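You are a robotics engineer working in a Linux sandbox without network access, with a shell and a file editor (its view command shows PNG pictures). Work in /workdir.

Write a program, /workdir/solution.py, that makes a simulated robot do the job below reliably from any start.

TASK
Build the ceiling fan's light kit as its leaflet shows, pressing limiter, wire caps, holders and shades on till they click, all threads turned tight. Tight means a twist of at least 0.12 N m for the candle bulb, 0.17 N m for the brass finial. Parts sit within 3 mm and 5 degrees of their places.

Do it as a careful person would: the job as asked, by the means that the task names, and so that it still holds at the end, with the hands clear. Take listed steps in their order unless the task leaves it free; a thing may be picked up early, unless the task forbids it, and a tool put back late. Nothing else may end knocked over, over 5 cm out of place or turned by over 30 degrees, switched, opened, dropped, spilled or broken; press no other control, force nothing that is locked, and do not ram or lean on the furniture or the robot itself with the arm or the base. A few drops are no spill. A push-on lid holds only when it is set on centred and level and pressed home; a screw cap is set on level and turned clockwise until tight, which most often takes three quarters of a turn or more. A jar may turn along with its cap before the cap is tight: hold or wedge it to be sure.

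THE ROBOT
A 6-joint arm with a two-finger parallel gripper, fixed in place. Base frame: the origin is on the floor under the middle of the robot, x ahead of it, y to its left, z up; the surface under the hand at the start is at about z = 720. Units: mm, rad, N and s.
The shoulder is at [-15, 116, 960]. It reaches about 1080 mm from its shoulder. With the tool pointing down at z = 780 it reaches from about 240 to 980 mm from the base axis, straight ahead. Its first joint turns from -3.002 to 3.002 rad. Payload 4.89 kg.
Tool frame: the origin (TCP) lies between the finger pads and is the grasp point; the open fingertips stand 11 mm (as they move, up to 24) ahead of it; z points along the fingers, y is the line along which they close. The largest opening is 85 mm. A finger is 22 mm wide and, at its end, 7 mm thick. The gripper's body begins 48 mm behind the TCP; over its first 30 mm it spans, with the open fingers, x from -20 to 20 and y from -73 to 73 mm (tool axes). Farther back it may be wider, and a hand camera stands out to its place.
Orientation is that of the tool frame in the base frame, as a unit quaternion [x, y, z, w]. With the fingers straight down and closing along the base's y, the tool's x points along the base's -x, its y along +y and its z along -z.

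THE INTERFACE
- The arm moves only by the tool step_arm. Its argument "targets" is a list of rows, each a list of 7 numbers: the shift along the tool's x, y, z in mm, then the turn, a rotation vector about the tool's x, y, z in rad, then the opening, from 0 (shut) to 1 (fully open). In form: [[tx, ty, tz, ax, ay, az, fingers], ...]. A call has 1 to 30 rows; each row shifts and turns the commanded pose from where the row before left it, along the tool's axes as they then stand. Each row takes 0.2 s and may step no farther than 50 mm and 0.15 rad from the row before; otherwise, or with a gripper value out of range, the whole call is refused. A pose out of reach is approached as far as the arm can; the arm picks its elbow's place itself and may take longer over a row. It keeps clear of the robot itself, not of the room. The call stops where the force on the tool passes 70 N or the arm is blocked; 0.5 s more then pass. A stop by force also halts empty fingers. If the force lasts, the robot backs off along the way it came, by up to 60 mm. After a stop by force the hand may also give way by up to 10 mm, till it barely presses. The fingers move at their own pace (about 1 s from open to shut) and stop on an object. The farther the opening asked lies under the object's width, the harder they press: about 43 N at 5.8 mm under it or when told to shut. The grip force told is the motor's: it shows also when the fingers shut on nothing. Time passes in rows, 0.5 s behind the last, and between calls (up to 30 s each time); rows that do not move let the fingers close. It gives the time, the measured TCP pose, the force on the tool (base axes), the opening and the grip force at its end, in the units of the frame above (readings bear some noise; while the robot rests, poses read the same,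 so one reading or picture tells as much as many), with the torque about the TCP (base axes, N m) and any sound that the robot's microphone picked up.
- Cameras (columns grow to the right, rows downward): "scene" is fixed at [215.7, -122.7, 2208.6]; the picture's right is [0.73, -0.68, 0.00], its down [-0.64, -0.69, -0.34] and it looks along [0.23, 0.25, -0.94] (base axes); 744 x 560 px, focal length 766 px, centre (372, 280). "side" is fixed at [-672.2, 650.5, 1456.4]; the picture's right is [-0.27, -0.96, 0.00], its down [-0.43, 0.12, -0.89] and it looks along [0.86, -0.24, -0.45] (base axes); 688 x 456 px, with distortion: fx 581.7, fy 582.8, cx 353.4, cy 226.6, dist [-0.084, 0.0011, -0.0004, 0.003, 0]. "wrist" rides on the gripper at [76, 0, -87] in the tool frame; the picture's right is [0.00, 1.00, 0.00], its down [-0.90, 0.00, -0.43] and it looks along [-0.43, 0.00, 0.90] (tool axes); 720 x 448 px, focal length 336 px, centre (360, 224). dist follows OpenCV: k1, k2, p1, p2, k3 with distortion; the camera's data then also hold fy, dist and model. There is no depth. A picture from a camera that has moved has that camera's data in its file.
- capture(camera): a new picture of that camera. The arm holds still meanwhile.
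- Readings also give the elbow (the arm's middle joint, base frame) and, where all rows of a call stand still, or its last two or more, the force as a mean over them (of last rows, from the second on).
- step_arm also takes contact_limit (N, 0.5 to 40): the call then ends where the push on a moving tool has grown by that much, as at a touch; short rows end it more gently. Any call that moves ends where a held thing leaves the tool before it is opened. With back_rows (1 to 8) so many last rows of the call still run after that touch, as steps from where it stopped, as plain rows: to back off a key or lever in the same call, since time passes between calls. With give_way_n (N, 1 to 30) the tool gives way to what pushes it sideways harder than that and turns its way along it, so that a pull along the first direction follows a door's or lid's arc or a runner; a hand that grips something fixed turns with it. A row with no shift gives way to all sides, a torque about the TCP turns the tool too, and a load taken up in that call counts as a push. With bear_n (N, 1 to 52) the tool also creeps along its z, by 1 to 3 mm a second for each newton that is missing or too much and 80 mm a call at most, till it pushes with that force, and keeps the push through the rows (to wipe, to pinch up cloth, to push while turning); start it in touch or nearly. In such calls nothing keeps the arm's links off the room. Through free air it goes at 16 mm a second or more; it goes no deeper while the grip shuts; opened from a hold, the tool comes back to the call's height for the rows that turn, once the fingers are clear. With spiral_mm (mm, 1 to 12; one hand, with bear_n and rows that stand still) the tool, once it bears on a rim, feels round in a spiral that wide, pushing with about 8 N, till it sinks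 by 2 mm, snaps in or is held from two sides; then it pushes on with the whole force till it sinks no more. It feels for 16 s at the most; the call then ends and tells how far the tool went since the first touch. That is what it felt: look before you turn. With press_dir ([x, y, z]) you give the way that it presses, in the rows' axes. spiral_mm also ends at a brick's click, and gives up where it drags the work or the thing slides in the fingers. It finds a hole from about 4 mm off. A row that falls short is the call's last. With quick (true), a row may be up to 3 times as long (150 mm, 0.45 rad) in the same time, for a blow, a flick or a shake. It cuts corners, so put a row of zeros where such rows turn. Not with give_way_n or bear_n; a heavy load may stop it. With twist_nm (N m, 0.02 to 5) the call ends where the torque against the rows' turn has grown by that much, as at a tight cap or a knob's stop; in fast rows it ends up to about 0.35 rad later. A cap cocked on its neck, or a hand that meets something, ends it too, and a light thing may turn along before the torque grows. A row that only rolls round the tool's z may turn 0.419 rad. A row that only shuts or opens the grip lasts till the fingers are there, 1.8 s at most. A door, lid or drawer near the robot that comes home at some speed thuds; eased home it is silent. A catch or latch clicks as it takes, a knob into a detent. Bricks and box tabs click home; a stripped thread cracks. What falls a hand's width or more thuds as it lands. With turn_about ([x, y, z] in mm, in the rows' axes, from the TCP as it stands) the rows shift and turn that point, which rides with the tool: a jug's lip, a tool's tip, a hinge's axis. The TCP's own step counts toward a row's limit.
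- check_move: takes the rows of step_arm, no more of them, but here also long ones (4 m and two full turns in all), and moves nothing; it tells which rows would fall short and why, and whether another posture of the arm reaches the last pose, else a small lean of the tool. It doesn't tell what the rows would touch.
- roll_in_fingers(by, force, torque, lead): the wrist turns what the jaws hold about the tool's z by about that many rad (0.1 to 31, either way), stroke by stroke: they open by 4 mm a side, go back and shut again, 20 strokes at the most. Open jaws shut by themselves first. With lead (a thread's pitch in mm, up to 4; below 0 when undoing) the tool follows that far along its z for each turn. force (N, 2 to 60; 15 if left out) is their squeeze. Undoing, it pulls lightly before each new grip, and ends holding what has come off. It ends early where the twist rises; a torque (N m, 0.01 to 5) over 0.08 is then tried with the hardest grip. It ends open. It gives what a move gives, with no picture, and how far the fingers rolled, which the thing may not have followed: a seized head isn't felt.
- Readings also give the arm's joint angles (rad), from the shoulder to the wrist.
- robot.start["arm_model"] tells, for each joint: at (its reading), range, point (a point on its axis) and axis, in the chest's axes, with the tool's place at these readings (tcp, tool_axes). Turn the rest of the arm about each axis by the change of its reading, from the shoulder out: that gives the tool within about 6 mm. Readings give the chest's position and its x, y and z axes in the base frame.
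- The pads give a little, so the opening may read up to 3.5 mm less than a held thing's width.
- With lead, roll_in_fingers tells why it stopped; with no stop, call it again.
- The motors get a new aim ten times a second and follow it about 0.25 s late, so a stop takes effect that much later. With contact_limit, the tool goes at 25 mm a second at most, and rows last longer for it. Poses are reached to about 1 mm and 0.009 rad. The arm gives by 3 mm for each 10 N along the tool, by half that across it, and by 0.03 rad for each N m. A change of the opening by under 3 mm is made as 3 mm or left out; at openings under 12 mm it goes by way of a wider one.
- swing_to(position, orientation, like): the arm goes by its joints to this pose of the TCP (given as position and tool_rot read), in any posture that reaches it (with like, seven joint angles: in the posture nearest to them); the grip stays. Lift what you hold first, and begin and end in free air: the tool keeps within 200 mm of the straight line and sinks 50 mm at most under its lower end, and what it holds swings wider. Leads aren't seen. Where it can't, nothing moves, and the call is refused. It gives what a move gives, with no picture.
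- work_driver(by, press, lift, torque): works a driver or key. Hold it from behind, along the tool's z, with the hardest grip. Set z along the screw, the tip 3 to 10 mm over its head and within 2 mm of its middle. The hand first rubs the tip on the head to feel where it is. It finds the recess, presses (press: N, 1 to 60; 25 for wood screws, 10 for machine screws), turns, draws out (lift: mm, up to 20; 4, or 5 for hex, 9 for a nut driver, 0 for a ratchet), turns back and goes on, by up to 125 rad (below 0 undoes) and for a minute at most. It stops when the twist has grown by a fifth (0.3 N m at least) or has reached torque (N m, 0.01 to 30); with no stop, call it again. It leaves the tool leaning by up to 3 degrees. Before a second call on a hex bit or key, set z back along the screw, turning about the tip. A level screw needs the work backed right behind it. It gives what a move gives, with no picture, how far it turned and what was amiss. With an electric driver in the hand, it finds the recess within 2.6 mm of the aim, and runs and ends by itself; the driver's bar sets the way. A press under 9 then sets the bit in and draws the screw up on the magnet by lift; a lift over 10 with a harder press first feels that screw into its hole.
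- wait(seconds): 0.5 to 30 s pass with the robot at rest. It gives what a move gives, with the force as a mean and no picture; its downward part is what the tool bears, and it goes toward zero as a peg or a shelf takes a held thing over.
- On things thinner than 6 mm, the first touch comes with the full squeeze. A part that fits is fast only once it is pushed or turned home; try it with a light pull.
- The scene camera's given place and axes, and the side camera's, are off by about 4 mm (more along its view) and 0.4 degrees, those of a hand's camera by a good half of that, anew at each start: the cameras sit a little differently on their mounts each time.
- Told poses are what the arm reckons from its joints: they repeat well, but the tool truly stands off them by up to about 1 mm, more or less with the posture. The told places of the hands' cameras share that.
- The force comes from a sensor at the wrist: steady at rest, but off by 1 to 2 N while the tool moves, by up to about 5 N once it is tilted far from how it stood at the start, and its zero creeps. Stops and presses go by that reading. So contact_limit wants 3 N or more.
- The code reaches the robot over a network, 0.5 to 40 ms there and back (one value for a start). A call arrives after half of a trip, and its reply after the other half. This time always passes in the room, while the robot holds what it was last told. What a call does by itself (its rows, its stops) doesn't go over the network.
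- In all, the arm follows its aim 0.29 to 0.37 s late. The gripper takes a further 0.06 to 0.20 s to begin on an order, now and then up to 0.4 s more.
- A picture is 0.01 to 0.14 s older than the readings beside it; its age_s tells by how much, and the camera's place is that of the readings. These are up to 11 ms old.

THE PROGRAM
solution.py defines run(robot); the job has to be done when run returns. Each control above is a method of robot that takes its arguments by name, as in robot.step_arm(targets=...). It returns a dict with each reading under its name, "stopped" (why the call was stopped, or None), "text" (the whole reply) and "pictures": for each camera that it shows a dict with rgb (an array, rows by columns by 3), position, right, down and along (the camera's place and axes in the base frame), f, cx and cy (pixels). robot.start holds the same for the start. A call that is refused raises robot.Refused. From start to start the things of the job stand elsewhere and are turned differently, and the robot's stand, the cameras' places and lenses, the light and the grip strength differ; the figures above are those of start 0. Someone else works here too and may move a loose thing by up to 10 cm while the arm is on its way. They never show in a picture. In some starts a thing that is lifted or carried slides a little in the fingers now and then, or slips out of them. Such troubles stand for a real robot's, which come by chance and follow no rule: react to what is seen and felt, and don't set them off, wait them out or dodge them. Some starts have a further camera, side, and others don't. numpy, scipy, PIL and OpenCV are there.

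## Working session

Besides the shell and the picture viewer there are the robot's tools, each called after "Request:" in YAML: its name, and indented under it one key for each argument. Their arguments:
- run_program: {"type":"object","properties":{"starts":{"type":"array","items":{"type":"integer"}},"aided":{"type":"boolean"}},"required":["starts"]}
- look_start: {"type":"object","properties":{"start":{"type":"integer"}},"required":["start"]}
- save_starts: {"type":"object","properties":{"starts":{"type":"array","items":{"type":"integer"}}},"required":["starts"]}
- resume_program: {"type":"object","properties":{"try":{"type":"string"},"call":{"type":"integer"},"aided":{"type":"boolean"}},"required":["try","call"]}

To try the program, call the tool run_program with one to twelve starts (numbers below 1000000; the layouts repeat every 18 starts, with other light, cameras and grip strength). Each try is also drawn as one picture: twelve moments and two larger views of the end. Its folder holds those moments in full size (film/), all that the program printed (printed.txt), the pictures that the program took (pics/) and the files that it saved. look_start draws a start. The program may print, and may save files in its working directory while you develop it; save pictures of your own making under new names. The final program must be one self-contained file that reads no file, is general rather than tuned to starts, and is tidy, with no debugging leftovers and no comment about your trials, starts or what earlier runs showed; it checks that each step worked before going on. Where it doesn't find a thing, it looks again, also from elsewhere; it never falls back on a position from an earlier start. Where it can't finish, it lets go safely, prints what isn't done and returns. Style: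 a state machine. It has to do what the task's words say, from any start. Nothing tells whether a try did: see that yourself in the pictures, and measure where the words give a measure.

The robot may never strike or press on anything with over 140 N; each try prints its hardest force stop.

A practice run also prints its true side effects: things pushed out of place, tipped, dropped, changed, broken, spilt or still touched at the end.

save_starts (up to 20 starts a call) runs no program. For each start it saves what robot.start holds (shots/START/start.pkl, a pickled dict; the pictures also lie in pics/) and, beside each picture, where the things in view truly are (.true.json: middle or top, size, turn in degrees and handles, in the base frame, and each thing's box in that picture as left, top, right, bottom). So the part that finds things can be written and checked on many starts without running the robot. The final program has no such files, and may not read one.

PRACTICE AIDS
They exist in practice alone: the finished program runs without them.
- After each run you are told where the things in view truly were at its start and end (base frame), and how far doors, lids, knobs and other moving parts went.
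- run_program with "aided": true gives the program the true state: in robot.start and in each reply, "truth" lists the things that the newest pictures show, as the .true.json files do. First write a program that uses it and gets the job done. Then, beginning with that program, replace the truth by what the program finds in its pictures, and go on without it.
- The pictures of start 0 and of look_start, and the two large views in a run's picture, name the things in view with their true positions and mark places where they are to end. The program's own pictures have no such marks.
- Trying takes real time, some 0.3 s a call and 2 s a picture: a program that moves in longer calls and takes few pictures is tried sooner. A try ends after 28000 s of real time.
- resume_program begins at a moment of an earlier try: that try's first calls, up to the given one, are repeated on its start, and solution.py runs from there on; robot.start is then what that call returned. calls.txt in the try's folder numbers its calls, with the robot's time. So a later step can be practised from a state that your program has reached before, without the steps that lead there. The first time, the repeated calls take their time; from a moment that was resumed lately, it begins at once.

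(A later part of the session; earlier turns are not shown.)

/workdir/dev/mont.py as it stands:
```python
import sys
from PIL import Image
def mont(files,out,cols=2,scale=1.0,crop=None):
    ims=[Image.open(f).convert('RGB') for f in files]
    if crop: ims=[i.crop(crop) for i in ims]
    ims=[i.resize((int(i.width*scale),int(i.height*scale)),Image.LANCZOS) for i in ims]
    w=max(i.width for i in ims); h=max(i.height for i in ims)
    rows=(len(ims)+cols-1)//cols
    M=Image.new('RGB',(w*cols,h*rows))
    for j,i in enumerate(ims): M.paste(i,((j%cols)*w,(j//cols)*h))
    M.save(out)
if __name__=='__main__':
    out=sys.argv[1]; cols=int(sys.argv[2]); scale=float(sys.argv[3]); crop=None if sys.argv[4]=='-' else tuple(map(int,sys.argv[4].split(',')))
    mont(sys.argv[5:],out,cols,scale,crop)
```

Request:
run_program:
  starts: [1,2,3,4,5,6,7,8,9]
  aided: true

```text
start 1: the program ran to its end; ended at 57 s after 35 calls; force stops 0; side effects: none; picture: runs/023_start1/film.png
truly, at the start (base frame, mm): fan light fitter middle [602.0, 127.0, 791.0], turned -43.0 degrees; hub cover middle [861.0, -58.0, 747.0], turned -45.0 degrees; shade holder middle [619.0, -102.0, 730.0], turned -61.0 degrees; candle bulb middle [775.0, -23.0, 736.0], turned -122.0 degrees; glass shade middle [410.0, 512.0, 768.0], turned 180.0 degrees; shade holder middle [943.0, -165.0, 730.0], turned 133.0 degrees; candle bulb middle [889.0, 43.0, 738.0], turned -145.0 degrees; glass shade middle [481.0, 314.0, 768.0], turned 47.0 degrees; shade holder middle [727.0, -202.0, 730.0], turned -20.0 degrees; candle bulb middle [822.0, 111.0, 738.0], turned 56.0 degrees; glass shade middle [371.0, 170.0, 768.0], turned -45.0 degrees; shade holder middle [986.0, -260.0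, 730.0], turned 129.0 degrees; candle bulb middle [970.0, 79.0, 738.0], turned 140.0 degrees; glass shade middle [239.0, 334.0, 768.0], turned -149.0 degrees; wire cap middle [745.0, 73.0, 727.0], turned 3.0 degrees; wire cap middle [734.0, 181.0, 727.0], turned 34.0 degrees
truly, at the end (base frame, mm): fan light fitter middle [602.0, 127.0, 791.0], turned -43.0 degrees; hub cover middle [861.0, -58.0, 747.0], turned -45.0 degrees; shade holder middle [619.0, -102.0, 730.0], turned -61.0 degrees; candle bulb middle [775.0, -23.0, 736.0], turned -122.0 degrees; glass shade middle [410.0, 512.0, 768.0], turned 180.0 degrees; shade holder middle [943.0, -165.0, 730.0], turned 133.0 degrees; candle bulb middle [889.0, 43.0, 738.0], turned -145.0 degrees; glass shade middle [481.0, 314.0, 768.0], turned 47.0 degrees; shade holder middle [727.0, -202.0, 730.0], turned -20.0 degrees; candle bulb middle [822.0, 111.0, 738.0], turned 56.0 degrees; glass shade middle [371.0, 170.0, 768.0], turned -45.0 degrees; shade holder middle [986.0, -260.0, 730.0], turned 129.0 degrees; candle bulb middle [970.0, 79.0, 738.0], turned 140.0 degrees; glass shade middle [239.0, 334.0, 768.0], turned -149.0 degrees; wire cap middle [745.0, 73.0, 727.0], turned 3.0 degrees; wire cap middle [734.0, 181.0, 727.0], turned 34.0 degrees
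skip cal 130 [[-0.01187771  0.17095982  1.86718604  2.04629554  1.57141183 -3.06621251]]

start 2: the program ran to its end; ended at 58 s after 35 calls; force stops 0; side effects: none; picture: runs/023_start2/film.png
truly, at the start (base frame, mm): fan light fitter middle [549.0, 156.0, 791.0], turned -44.0 degrees; hub cover middle [828.0, -27.0, 747.0], turned -49.0 degrees; shade holder middle [787.0, 117.0, 730.0], turned 44.0 degrees; candle bulb middle [542.0, -47.0, 738.0], turned 152.0 degrees; glass shade middle [246.0, 549.0, 768.0], turned -161.0 degrees; shade holder middle [950.0, 32.0, 730.0], turned -12.0 degrees; candle bulb middle [739.0, 48.0, 738.0], turned -40.0 degrees; glass shade middle [431.0, 386.0, 768.0], turned 92.0 degrees; shade holder middle [713.0, -171.0, 730.0], turned -51.0 degrees; candle bulb middle [877.0, -167.0, 738.0], turned 94.0 degrees; glass shade middle [361.0, 226.0, 768.0], turned -55.0 degrees; shade holder middle [804.0, -261.0, 730.0], turned -158.0 degrees; candle bulb middle [617.0, -130.0, 738.0], turned -165.0 degrees; glass shade middle [225.0, 339.0, 768.0], turned -53.0 degrees; wire cap middle [439.0, 32.0, 727.0], turned -60.0 degrees; wire cap middle [412.0, 111.0, 727.0], turned 173.0 degrees
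truly, at the end (base frame, mm): fan light fitter middle [549.0, 156.0, 791.0], turned -44.0 degrees; hub cover middle [828.0, -27.0, 747.0], turned -49.0 degrees; shade holder middle [787.0, 117.0, 730.0], turned 44.0 degrees; candle bulb middle [542.0, -47.0, 738.0], turned 152.0 degrees; glass shade middle [246.0, 549.0, 768.0], turned -161.0 degrees; shade holder middle [950.0, 32.0, 730.0], turned -12.0 degrees; candle bulb middle [739.0, 48.0, 738.0], turned -40.0 degrees; glass shade middle [431.0, 386.0, 768.0], turned 92.0 degrees; shade holder middle [713.0, -171.0, 730.0], turned -51.0 degrees; candle bulb middle [877.0, -167.0, 738.0], turned 94.0 degrees; glass shade middle [361.0, 226.0, 768.0], turned -55.0 degrees; shade holder middle [804.0, -261.0, 730.0], turned -158.0 degrees; candle bulb middle [617.0, -130.0, 738.0], turned -165.0 degrees; glass shade middle [225.0, 339.0, 768.0], turned -53.0 degrees; wire cap middle [439.0, 32.0, 727.0], turned -60.0 degrees; wire cap middle [412.0, 111.0, 727.0], turned 173.0 degrees
skip cal 130 [[ 0.04857402  0.07196115  1.98078012  2.06082227  1.5720184  -2.99150523]]

start 3: the program ran to its end; ended at 64 s after 37 calls; force stops 0; side effects: none; picture: runs/023_start3/film.png
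truly, at the start (base frame, mm): fan light fitter middle [523.0, 241.0, 791.0], turned -45.0 degrees; hub cover middle [876.0, 252.0, 747.0], turned 152.0 degrees; shade holder middle [549.0, 56.0, 730.0], turned -51.0 degrees; candle bulb middle [666.0, 332.0, 738.0], turned -159.0 degrees; glass shade middle [380.0, 609.0, 768.0], turned -58.0 degrees; shade holder middle [601.0, -15.0, 730.0], turned -44.0 degrees; candle bulb middle [735.0, 252.0, 738.0], turned -127.0 degrees; glass shade middle [502.0, 463.0, 768.0], turned -44.0 degrees; shade holder middle [706.0, -120.0, 730.0], turned 111.0 degrees; candle bulb middle [774.0, -182.0, 738.0], turned -131.0 degrees; glass shade middle [370.0, 396.0, 768.0], turned -44.0 degrees; shade holder middle [806.0, 110.0, 730.0], turned -19.0 degrees; candle bulb middle [852.0, -106.0, 738.0], turned 96.0 degrees; glass shade middle [189.0, 543.0, 768.0], turned 119.0 degrees; wire cap middle [285.0, 283.0, 727.0], turned 31.0 degrees; wire cap middle [465.0, 112.0, 727.0], turned 121.0 degrees
truly, at the end (base frame, mm): fan light fitter middle [523.0, 241.0, 791.0], turned -45.0 degrees; hub cover middle [876.0, 252.0, 747.0], turned 152.0 degrees; shade holder middle [549.0, 56.0, 730.0], turned -51.0 degrees; candle bulb middle [666.0, 332.0, 738.0], turned -159.0 degrees; glass shade middle [380.0, 609.0, 768.0], turned -58.0 degrees; shade holder middle [601.0, -15.0, 730.0], turned -44.0 degrees; candle bulb middle [735.0, 252.0, 738.0], turned -127.0 degrees; glass shade middle [502.0, 463.0, 768.0], turned -44.0 degrees; shade holder middle [706.0, -120.0, 730.0], turned 111.0 degrees; candle bulb middle [774.0, -182.0, 738.0], turned -131.0 degrees; glass shade middle [370.0, 396.0, 768.0], turned -44.0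 degrees; shade holder middle [806.0, 110.0, 730.0], turned -19.0 degrees; candle bulb middle [852.0, -106.0, 738.0], turned 96.0 degrees; glass shade middle [189.0, 543.0, 768.0], turned 119.0 degrees; wire cap middle [285.0, 283.0, 727.0], turned 31.0 degrees; wire cap middle [465.0, 112.0, 727.0], turned 121.0 degrees

start 4: the program ran to its end; ended at 61 s after 37 calls; force stops 0; side effects: none; picture: runs/023_start4/film.png
truly, at the start (base frame, mm): fan light fitter middle [594.0, 244.0, 791.0], turned 129.0 degrees; hub cover middle [827.0, 94.0, 747.0], turned -92.0 degrees; shade holder middle [404.0, 171.0, 730.0], turned 34.0 degrees; candle bulb middle [729.0, 150.0, 738.0], turned -131.0 degrees; glass shade middle [304.0, 634.0, 768.0], turned 1.0 degrees; shade holder middle [615.0, -78.0, 730.0], turned -45.0 degrees; candle bulb middle [534.0, 44.0, 738.0], turned -30.0 degrees; glass shade middle [347.0, 392.0, 768.0], turned -43.0 degrees; shade holder middle [735.0, -200.0, 730.0], turned 105.0 degrees; candle bulb middle [859.0, -254.0, 738.0], turned -38.0 degrees; glass shade middle [249.0, 298.0, 768.0], turned 50.0 degrees; shade holder middle [933.0, -213.0, 730.0], turned -162.0 degrees; candle bulb middle [645.0, -157.0, 738.0], turned 72.0 degrees; glass shade middle [211.0, 460.0, 768.0], turned 150.0 degrees; wire cap middle [435.0, 318.0, 727.0], turned 125.0 degrees; wire cap middle [342.0, 242.0, 727.0], turned -168.0 degrees
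truly, at the end (base frame, mm): fan light fitter middle [594.0, 244.0, 791.0], turned 129.0 degrees; hub cover middle [827.0, 94.0, 747.0], turned -92.0 degrees; shade holder middle [404.0, 171.0, 730.0], turned 34.0 degrees; candle bulb middle [729.0, 150.0, 738.0], turned -131.0 degrees; glass shade middle [304.0, 634.0, 768.0], turned 1.0 degrees; shade holder middle [615.0, -78.0, 730.0], turned -45.0 degrees; candle bulb middle [534.0, 44.0, 738.0], turned -30.0 degrees; glass shade middle [347.0, 392.0, 768.0], turned -43.0 degrees; shade holder middle [735.0, -200.0, 730.0], turned 105.0 degrees; candle bulb middle [859.0, -254.0, 738.0], turned -38.0 degrees; glass shade middle [249.0, 298.0, 768.0], turned 50.0 degrees; shade holder middle [933.0, -213.0, 730.0], turned -162.0 degrees; candle bulb middle [645.0, -157.0, 738.0], turned 72.0 degrees; glass shade middle [211.0, 460.0, 768.0], turned 150.0 degrees; wire cap middle [435.0, 318.0, 727.0], turned 125.0 degrees; wire cap middle [342.0, 242.0, 727.0], turned -168.0 degrees

start 5: the program ran to its end; ended at 62 s after 37 calls; force stops 0; side effects: none; picture: runs/023_start5/film.png
truly, at the start (base frame, mm): fan light fitter middle [548.0, 281.0, 791.0], turned 57.0 degrees; hub cover middle [809.0, 106.0, 747.0], turned -51.0 degrees; shade holder middle [378.0, 155.0, 730.0], turned -54.0 degrees; candle bulb middle [410.0, 72.0, 738.0], turned -133.0 degrees; glass shade middle [205.0, 598.0, 768.0], turned -128.0 degrees; shade holder middle [528.0, 10.0, 730.0], turned -72.0 degrees; candle bulb middle [732.0, 201.0, 738.0], turned 42.0 degrees; glass shade middle [363.0, 536.0, 768.0], turned 113.0 degrees; shade holder middle [597.0, -73.0, 730.0], turned 114.0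 degrees; candle bulb middle [687.0, -142.0, 738.0], turned 63.0 degrees; glass shade middle [300.0, 322.0, 768.0], turned -42.0 degrees; shade holder middle [871.0, -48.0, 730.0], turned -129.0 degrees; candle bulb middle [754.0, -215.0, 738.0], turned -174.0 degrees; glass shade middle [179.0, 415.0, 768.0], turned -111.0 degrees; wire cap middle [415.0, 451.0, 727.0], turned 131.0 degrees; wire cap middle [438.0, 402.0, 727.0], turned -71.0 degrees
truly, at the end (base frame, mm): fan light fitter middle [548.0, 281.0, 791.0], turned 57.0 degrees; hub cover middle [809.0, 106.0, 747.0], turned -51.0 degrees; shade holder middle [378.0, 155.0, 730.0], turned -54.0 degrees; candle bulb middle [410.0, 72.0, 738.0], turned -133.0 degrees; glass shade middle [205.0, 598.0, 768.0], turned -128.0 degrees; shade holder middle [528.0, 10.0, 730.0], turned -72.0 degrees; candle bulb middle [732.0, 201.0, 738.0], turned 42.0 degrees; glass shade middle [363.0, 536.0, 768.0], turned 113.0 degrees; shade holder middle [597.0, -73.0, 730.0], turned 114.0 degrees; candle bulb middle [687.0, -142.0, 738.0], turned 63.0 degrees; glass shade middle [300.0, 322.0, 768.0], turned -42.0 degrees; shade holder middle [871.0, -48.0, 730.0], turned -129.0 degrees; candle bulb middle [754.0, -215.0, 738.0], turned -174.0 degrees; glass shade middle [179.0, 415.0, 768.0], turned -111.0 degrees; wire cap middle [415.0, 451.0, 727.0], turned 131.0 degrees; wire cap middle [438.0, 402.0, 727.0], turned -71.0 degrees

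start 6: the program ran to its end; ended at 64 s after 37 calls; force stops 0; side effects: none; picture: runs/023_start6/film.png
truly, at the start (base frame, mm): fan light fitter middle [588.0, 208.0, 791.0], turned -48.0 degrees; hub cover middle [885.0, 99.0, 747.0], turned -139.0 degrees; shade holder middle [801.0, 45.0, 730.0], turned 47.0 degrees; candle bulb middle [905.0, -5.0, 738.0], turned 45.0 degrees; glass shade middle [383.0, 520.0, 768.0], turned -53.0 degrees; shade holder middle [607.0, 15.0, 730.0], turned -50.0 degrees; candle bulb middle [811.0, 217.0, 738.0], turned -36.0 degrees; glass shade middle [532.0, 435.0, 768.0], turned 26.0 degrees; shade holder middle [930.0, -119.0, 730.0], turned -156.0 degrees; candle bulb middle [730.0, -93.0, 738.0], turned -29.0 degrees; glass shade middle [366.0, 278.0, 768.0], turned -34.0 degrees; shade holder middle [815.0, -208.0, 730.0], turned 142.0 degrees; candle bulb middle [895.0, -263.0, 738.0], turned 119.0 degrees; glass shade middle [200.0, 409.0, 768.0], turned -44.0 degrees; wire cap middle [698.0, 85.0, 727.0], turned -66.0 degrees; wire cap middle [755.0, 309.0, 727.0], turned 141.0 degrees
truly, at the end (base frame, mm): fan light fitter middle [588.0, 208.0, 791.0], turned -48.0 degrees; hub cover middle [885.0, 99.0, 747.0], turned -139.0 degrees; shade holder middle [801.0, 45.0, 730.0], turned 47.0 degrees; candle bulb middle [905.0, -5.0, 738.0], turned 45.0 degrees; glass shade middle [383.0, 520.0, 768.0], turned -53.0 degrees; shade holder middle [607.0, 15.0, 730.0], turned -50.0 degrees; candle bulb middle [811.0, 217.0, 738.0], turned -36.0 degrees; glass shade middle [532.0, 435.0, 768.0], turned 26.0 degrees; shade holder middle [930.0, -119.0, 730.0], turned -156.0 degrees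; candle bulb middle [730.0, -93.0, 738.0], turned -29.0 degrees; glass shade middle [366.0, 278.0, 768.0], turned -34.0 degrees; shade holder middle [815.0, -208.0, 730.0], turned 142.0 degrees; candle bulb middle [895.0, -263.0, 738.0], turned 119.0 degrees; glass shade middle [200.0, 409.0, 768.0], turned -44.0 degrees; wire cap middle [698.0, 85.0, 727.0], turned -66.0 degrees; wire cap middle [755.0, 309.0, 727.0], turned 141.0 degrees

start 7: the program ran to its end; ended at 63 s after 37 calls; force stops 0; side effects: none; picture: runs/023_start7/film.png
truly, at the start (base frame, mm): fan light fitter middle [507.0, 310.0, 791.0], turned -46.0 degrees; hub cover middle [792.0, 141.0, 747.0], turned -44.0 degrees; shade holder middle [545.0, 114.0, 730.0], turned 140.0 degrees; candle bulb middle [649.0, 437.0, 738.0], turned 44.0 degrees; glass shade middle [226.0, 633.0, 768.0], turned 72.0 degrees; shade holder middle [637.0, 27.0, 730.0], turned 75.0 degrees; candle bulb middle [725.0, 293.0, 738.0], turned 122.0 degrees; glass shade middle [398.0, 483.0, 768.0], turned 40.0 degrees; shade holder middle [866.0, 286.0, 730.0], turned 17.0 degrees; candle bulb middle [820.0, 44.0, 738.0], turned -131.0 degrees; glass shade middle [295.0, 391.0, 768.0], turned 41.0 degrees; shade holder middle [834.0, -55.0, 730.0], turned 55.0 degrees; candle bulb middle [927.0, 111.0, 738.0], turned 76.0 degrees; glass shade middle [165.0, 491.0, 768.0], turned -134.0 degrees; wire cap middle [668.0, 365.0, 727.0], turned 42.0 degrees; wire cap middle [495.0, 545.0, 727.0], turned 123.0 degrees
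truly, at the end (base frame, mm): fan light fitter middle [507.0, 310.0, 791.0], turned -46.0 degrees; hub cover middle [792.0, 141.0, 747.0], turned -44.0 degrees; shade holder middle [545.0, 114.0, 730.0], turned 140.0 degrees; candle bulb middle [649.0, 437.0, 738.0], turned 44.0 degrees; glass shade middle [226.0, 633.0, 768.0], turned 72.0 degrees; shade holder middle [637.0, 27.0, 730.0], turned 75.0 degrees; candle bulb middle [725.0, 293.0, 738.0], turned 122.0 degrees; glass shade middle [398.0, 483.0, 768.0], turned 40.0 degrees; shade holder middle [866.0, 286.0, 730.0], turned 17.0 degrees; candle bulb middle [820.0, 44.0, 738.0], turned -131.0 degrees; glass shade middle [295.0, 391.0, 768.0], turned 41.0 degrees; shade holder middle [834.0, -55.0, 730.0], turned 55.0 degrees; candle bulb middle [927.0, 111.0, 738.0], turned 76.0 degrees; glass shade middle [165.0, 491.0, 768.0], turned -134.0 degrees; wire cap middle [668.0, 365.0, 727.0], turned 42.0 degrees; wire cap middle [495.0, 545.0, 727.0], turned 123.0 degrees

start 8: the program ran to its end; ended at 62 s after 37 calls; force stops 0; side effects: none; picture: runs/023_start8/film.png
truly, at the start (base frame, mm): fan light fitter middle [590.0, 289.0, 791.0], turned -12.0 degrees; hub cover middle [826.0, 190.0, 747.0], turned -23.0 degrees; shade holder middle [442.0, 157.0, 730.0], turned -15.0 degrees; candle bulb middle [656.0, -22.0, 738.0], turned -53.0 degrees; glass shade middle [281.0, 617.0, 768.0], turned 155.0 degrees; shade holder middle [565.0, 38.0, 730.0], turned 169.0 degrees; candle bulb middle [708.0, 104.0, 738.0], turned -37.0 degrees; glass shade middle [405.0, 459.0, 768.0], turned 79.0 degrees; shade holder middle [704.0, -107.0, 730.0], turned -92.0 degrees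; candle bulb middle [920.0, -110.0, 738.0], turned -47.0 degrees; glass shade middle [288.0, 331.0, 768.0], turned -40.0 degrees; shade holder middle [760.0, -190.0, 730.0], turned -11.0 degrees; candle bulb middle [848.0, -61.0, 738.0], turned -136.0 degrees; glass shade middle [151.0, 502.0, 768.0], turned 66.0 degrees; wire cap middle [619.0, -82.0, 727.0], turned 32.0 degrees; wire cap middle [730.0, 150.0, 727.0], turned 73.0 degrees
truly, at the end (base frame, mm): fan light fitter middle [590.0, 289.0, 791.0], turned -12.0 degrees; hub cover middle [826.0, 190.0, 747.0], turned -23.0 degrees; shade holder middle [442.0, 157.0, 730.0], turned -15.0 degrees; candle bulb middle [656.0, -22.0, 738.0], turned -53.0 degrees; glass shade middle [281.0, 617.0, 768.0], turned 155.0 degrees; shade holder middle [565.0, 38.0, 730.0], turned 169.0 degrees; candle bulb middle [708.0, 104.0, 738.0], turned -37.0 degrees; glass shade middle [405.0, 459.0, 768.0], turned 79.0 degrees; shade holder middle [704.0, -107.0, 730.0], turned -92.0 degrees; candle bulb middle [920.0, -110.0, 738.0], turned -47.0 degrees; glass shade middle [288.0, 331.0, 768.0], turned -40.0 degrees; shade holder middle [760.0, -190.0, 730.0], turned -11.0 degrees; candle bulb middle [848.0, -61.0, 738.0], turned -136.0 degrees; glass shade middle [151.0, 502.0, 768.0], turned 66.0 degrees; wire cap middle [619.0, -82.0, 727.0], turned 32.0 degrees; wire cap middle [730.0, 150.0, 727.0], turned 73.0 degrees

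start 9: the program ran to its end; ended at 66 s after 37 calls; force stops 0; side effects: none; picture: runs/023_start9/film.png
truly, at the start (base frame, mm): fan light fitter middle [629.0, 276.0, 791.0], turned -45.0 degrees; hub cover middle [901.0, 103.0, 747.0], turned -47.0 degrees; shade holder middle [658.0, 92.0, 730.0], turned -45.0 degrees; candle bulb middle [1083.0, -41.0, 738.0], turned -99.0 degrees; glass shade middle [442.0, 621.0, 768.0], turned 37.0 degrees; shade holder middle [737.0, -18.0, 730.0], turned 136.0 degrees; candle bulb middle [944.0, -4.0, 738.0], turned 45.0 degrees; glass shade middle [534.0, 472.0, 768.0], turned -152.0 degrees; shade holder middle [823.0, -104.0, 730.0], turned 169.0 degrees; candle bulb middle [577.0, 124.0, 738.0], turned -18.0 degrees; glass shade middle [415.0, 369.0, 768.0], turned -48.0 degrees; shade holder middle [947.0, -165.0, 730.0], turned 153.0 degrees; candle bulb middle [812.0, 245.0, 738.0], turned 75.0 degrees; glass shade middle [299.0, 515.0, 768.0], turned -61.0 degrees; wire cap middle [706.0, 391.0, 727.0], turned -74.0 degrees; wire cap middle [684.0, 445.0, 727.0], turned 29.0 degrees
truly, at the end (base frame, mm): fan light fitter middle [629.0, 276.0, 791.0], turned -45.0 degrees; hub cover middle [901.0, 103.0, 747.0], turned -47.0 degrees; shade holder middle [658.0, 92.0, 730.0], turned -45.0 degrees; candle bulb middle [1083.0, -41.0, 738.0], turned -99.0 degrees; glass shade middle [442.0, 621.0, 768.0], turned 37.0 degrees; shade holder middle [737.0, -18.0, 730.0], turned 136.0 degrees; candle bulb middle [944.0, -4.0, 738.0], turned 45.0 degrees; glass shade middle [534.0, 472.0, 768.0], turned -152.0 degrees; shade holder middle [823.0, -104.0, 730.0], turned 169.0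 degrees; candle bulb middle [577.0, 124.0, 738.0], turned -18.0 degrees; glass shade middle [415.0, 369.0, 768.0], turned -48.0 degrees; shade holder middle [947.0, -165.0, 730.0], turned 153.0 degrees; candle bulb middle [812.0, 245.0, 738.0], turned 75.0 degrees; glass shade middle [299.0, 515.0, 768.0], turned -61.0 degrees; wire cap middle [706.0, 391.0, 727.0], turned -74.0 degrees; wire cap middle [684.0, 445.0, 727.0], turned 29.0 degrees
```

```bash
cd /workdir
python dev/mont.py v/m.png 4 0.62 - $(ls runs/023_start9/pics/*wrist.png | tail -17 | head -16)
```

```text
(no output)
```

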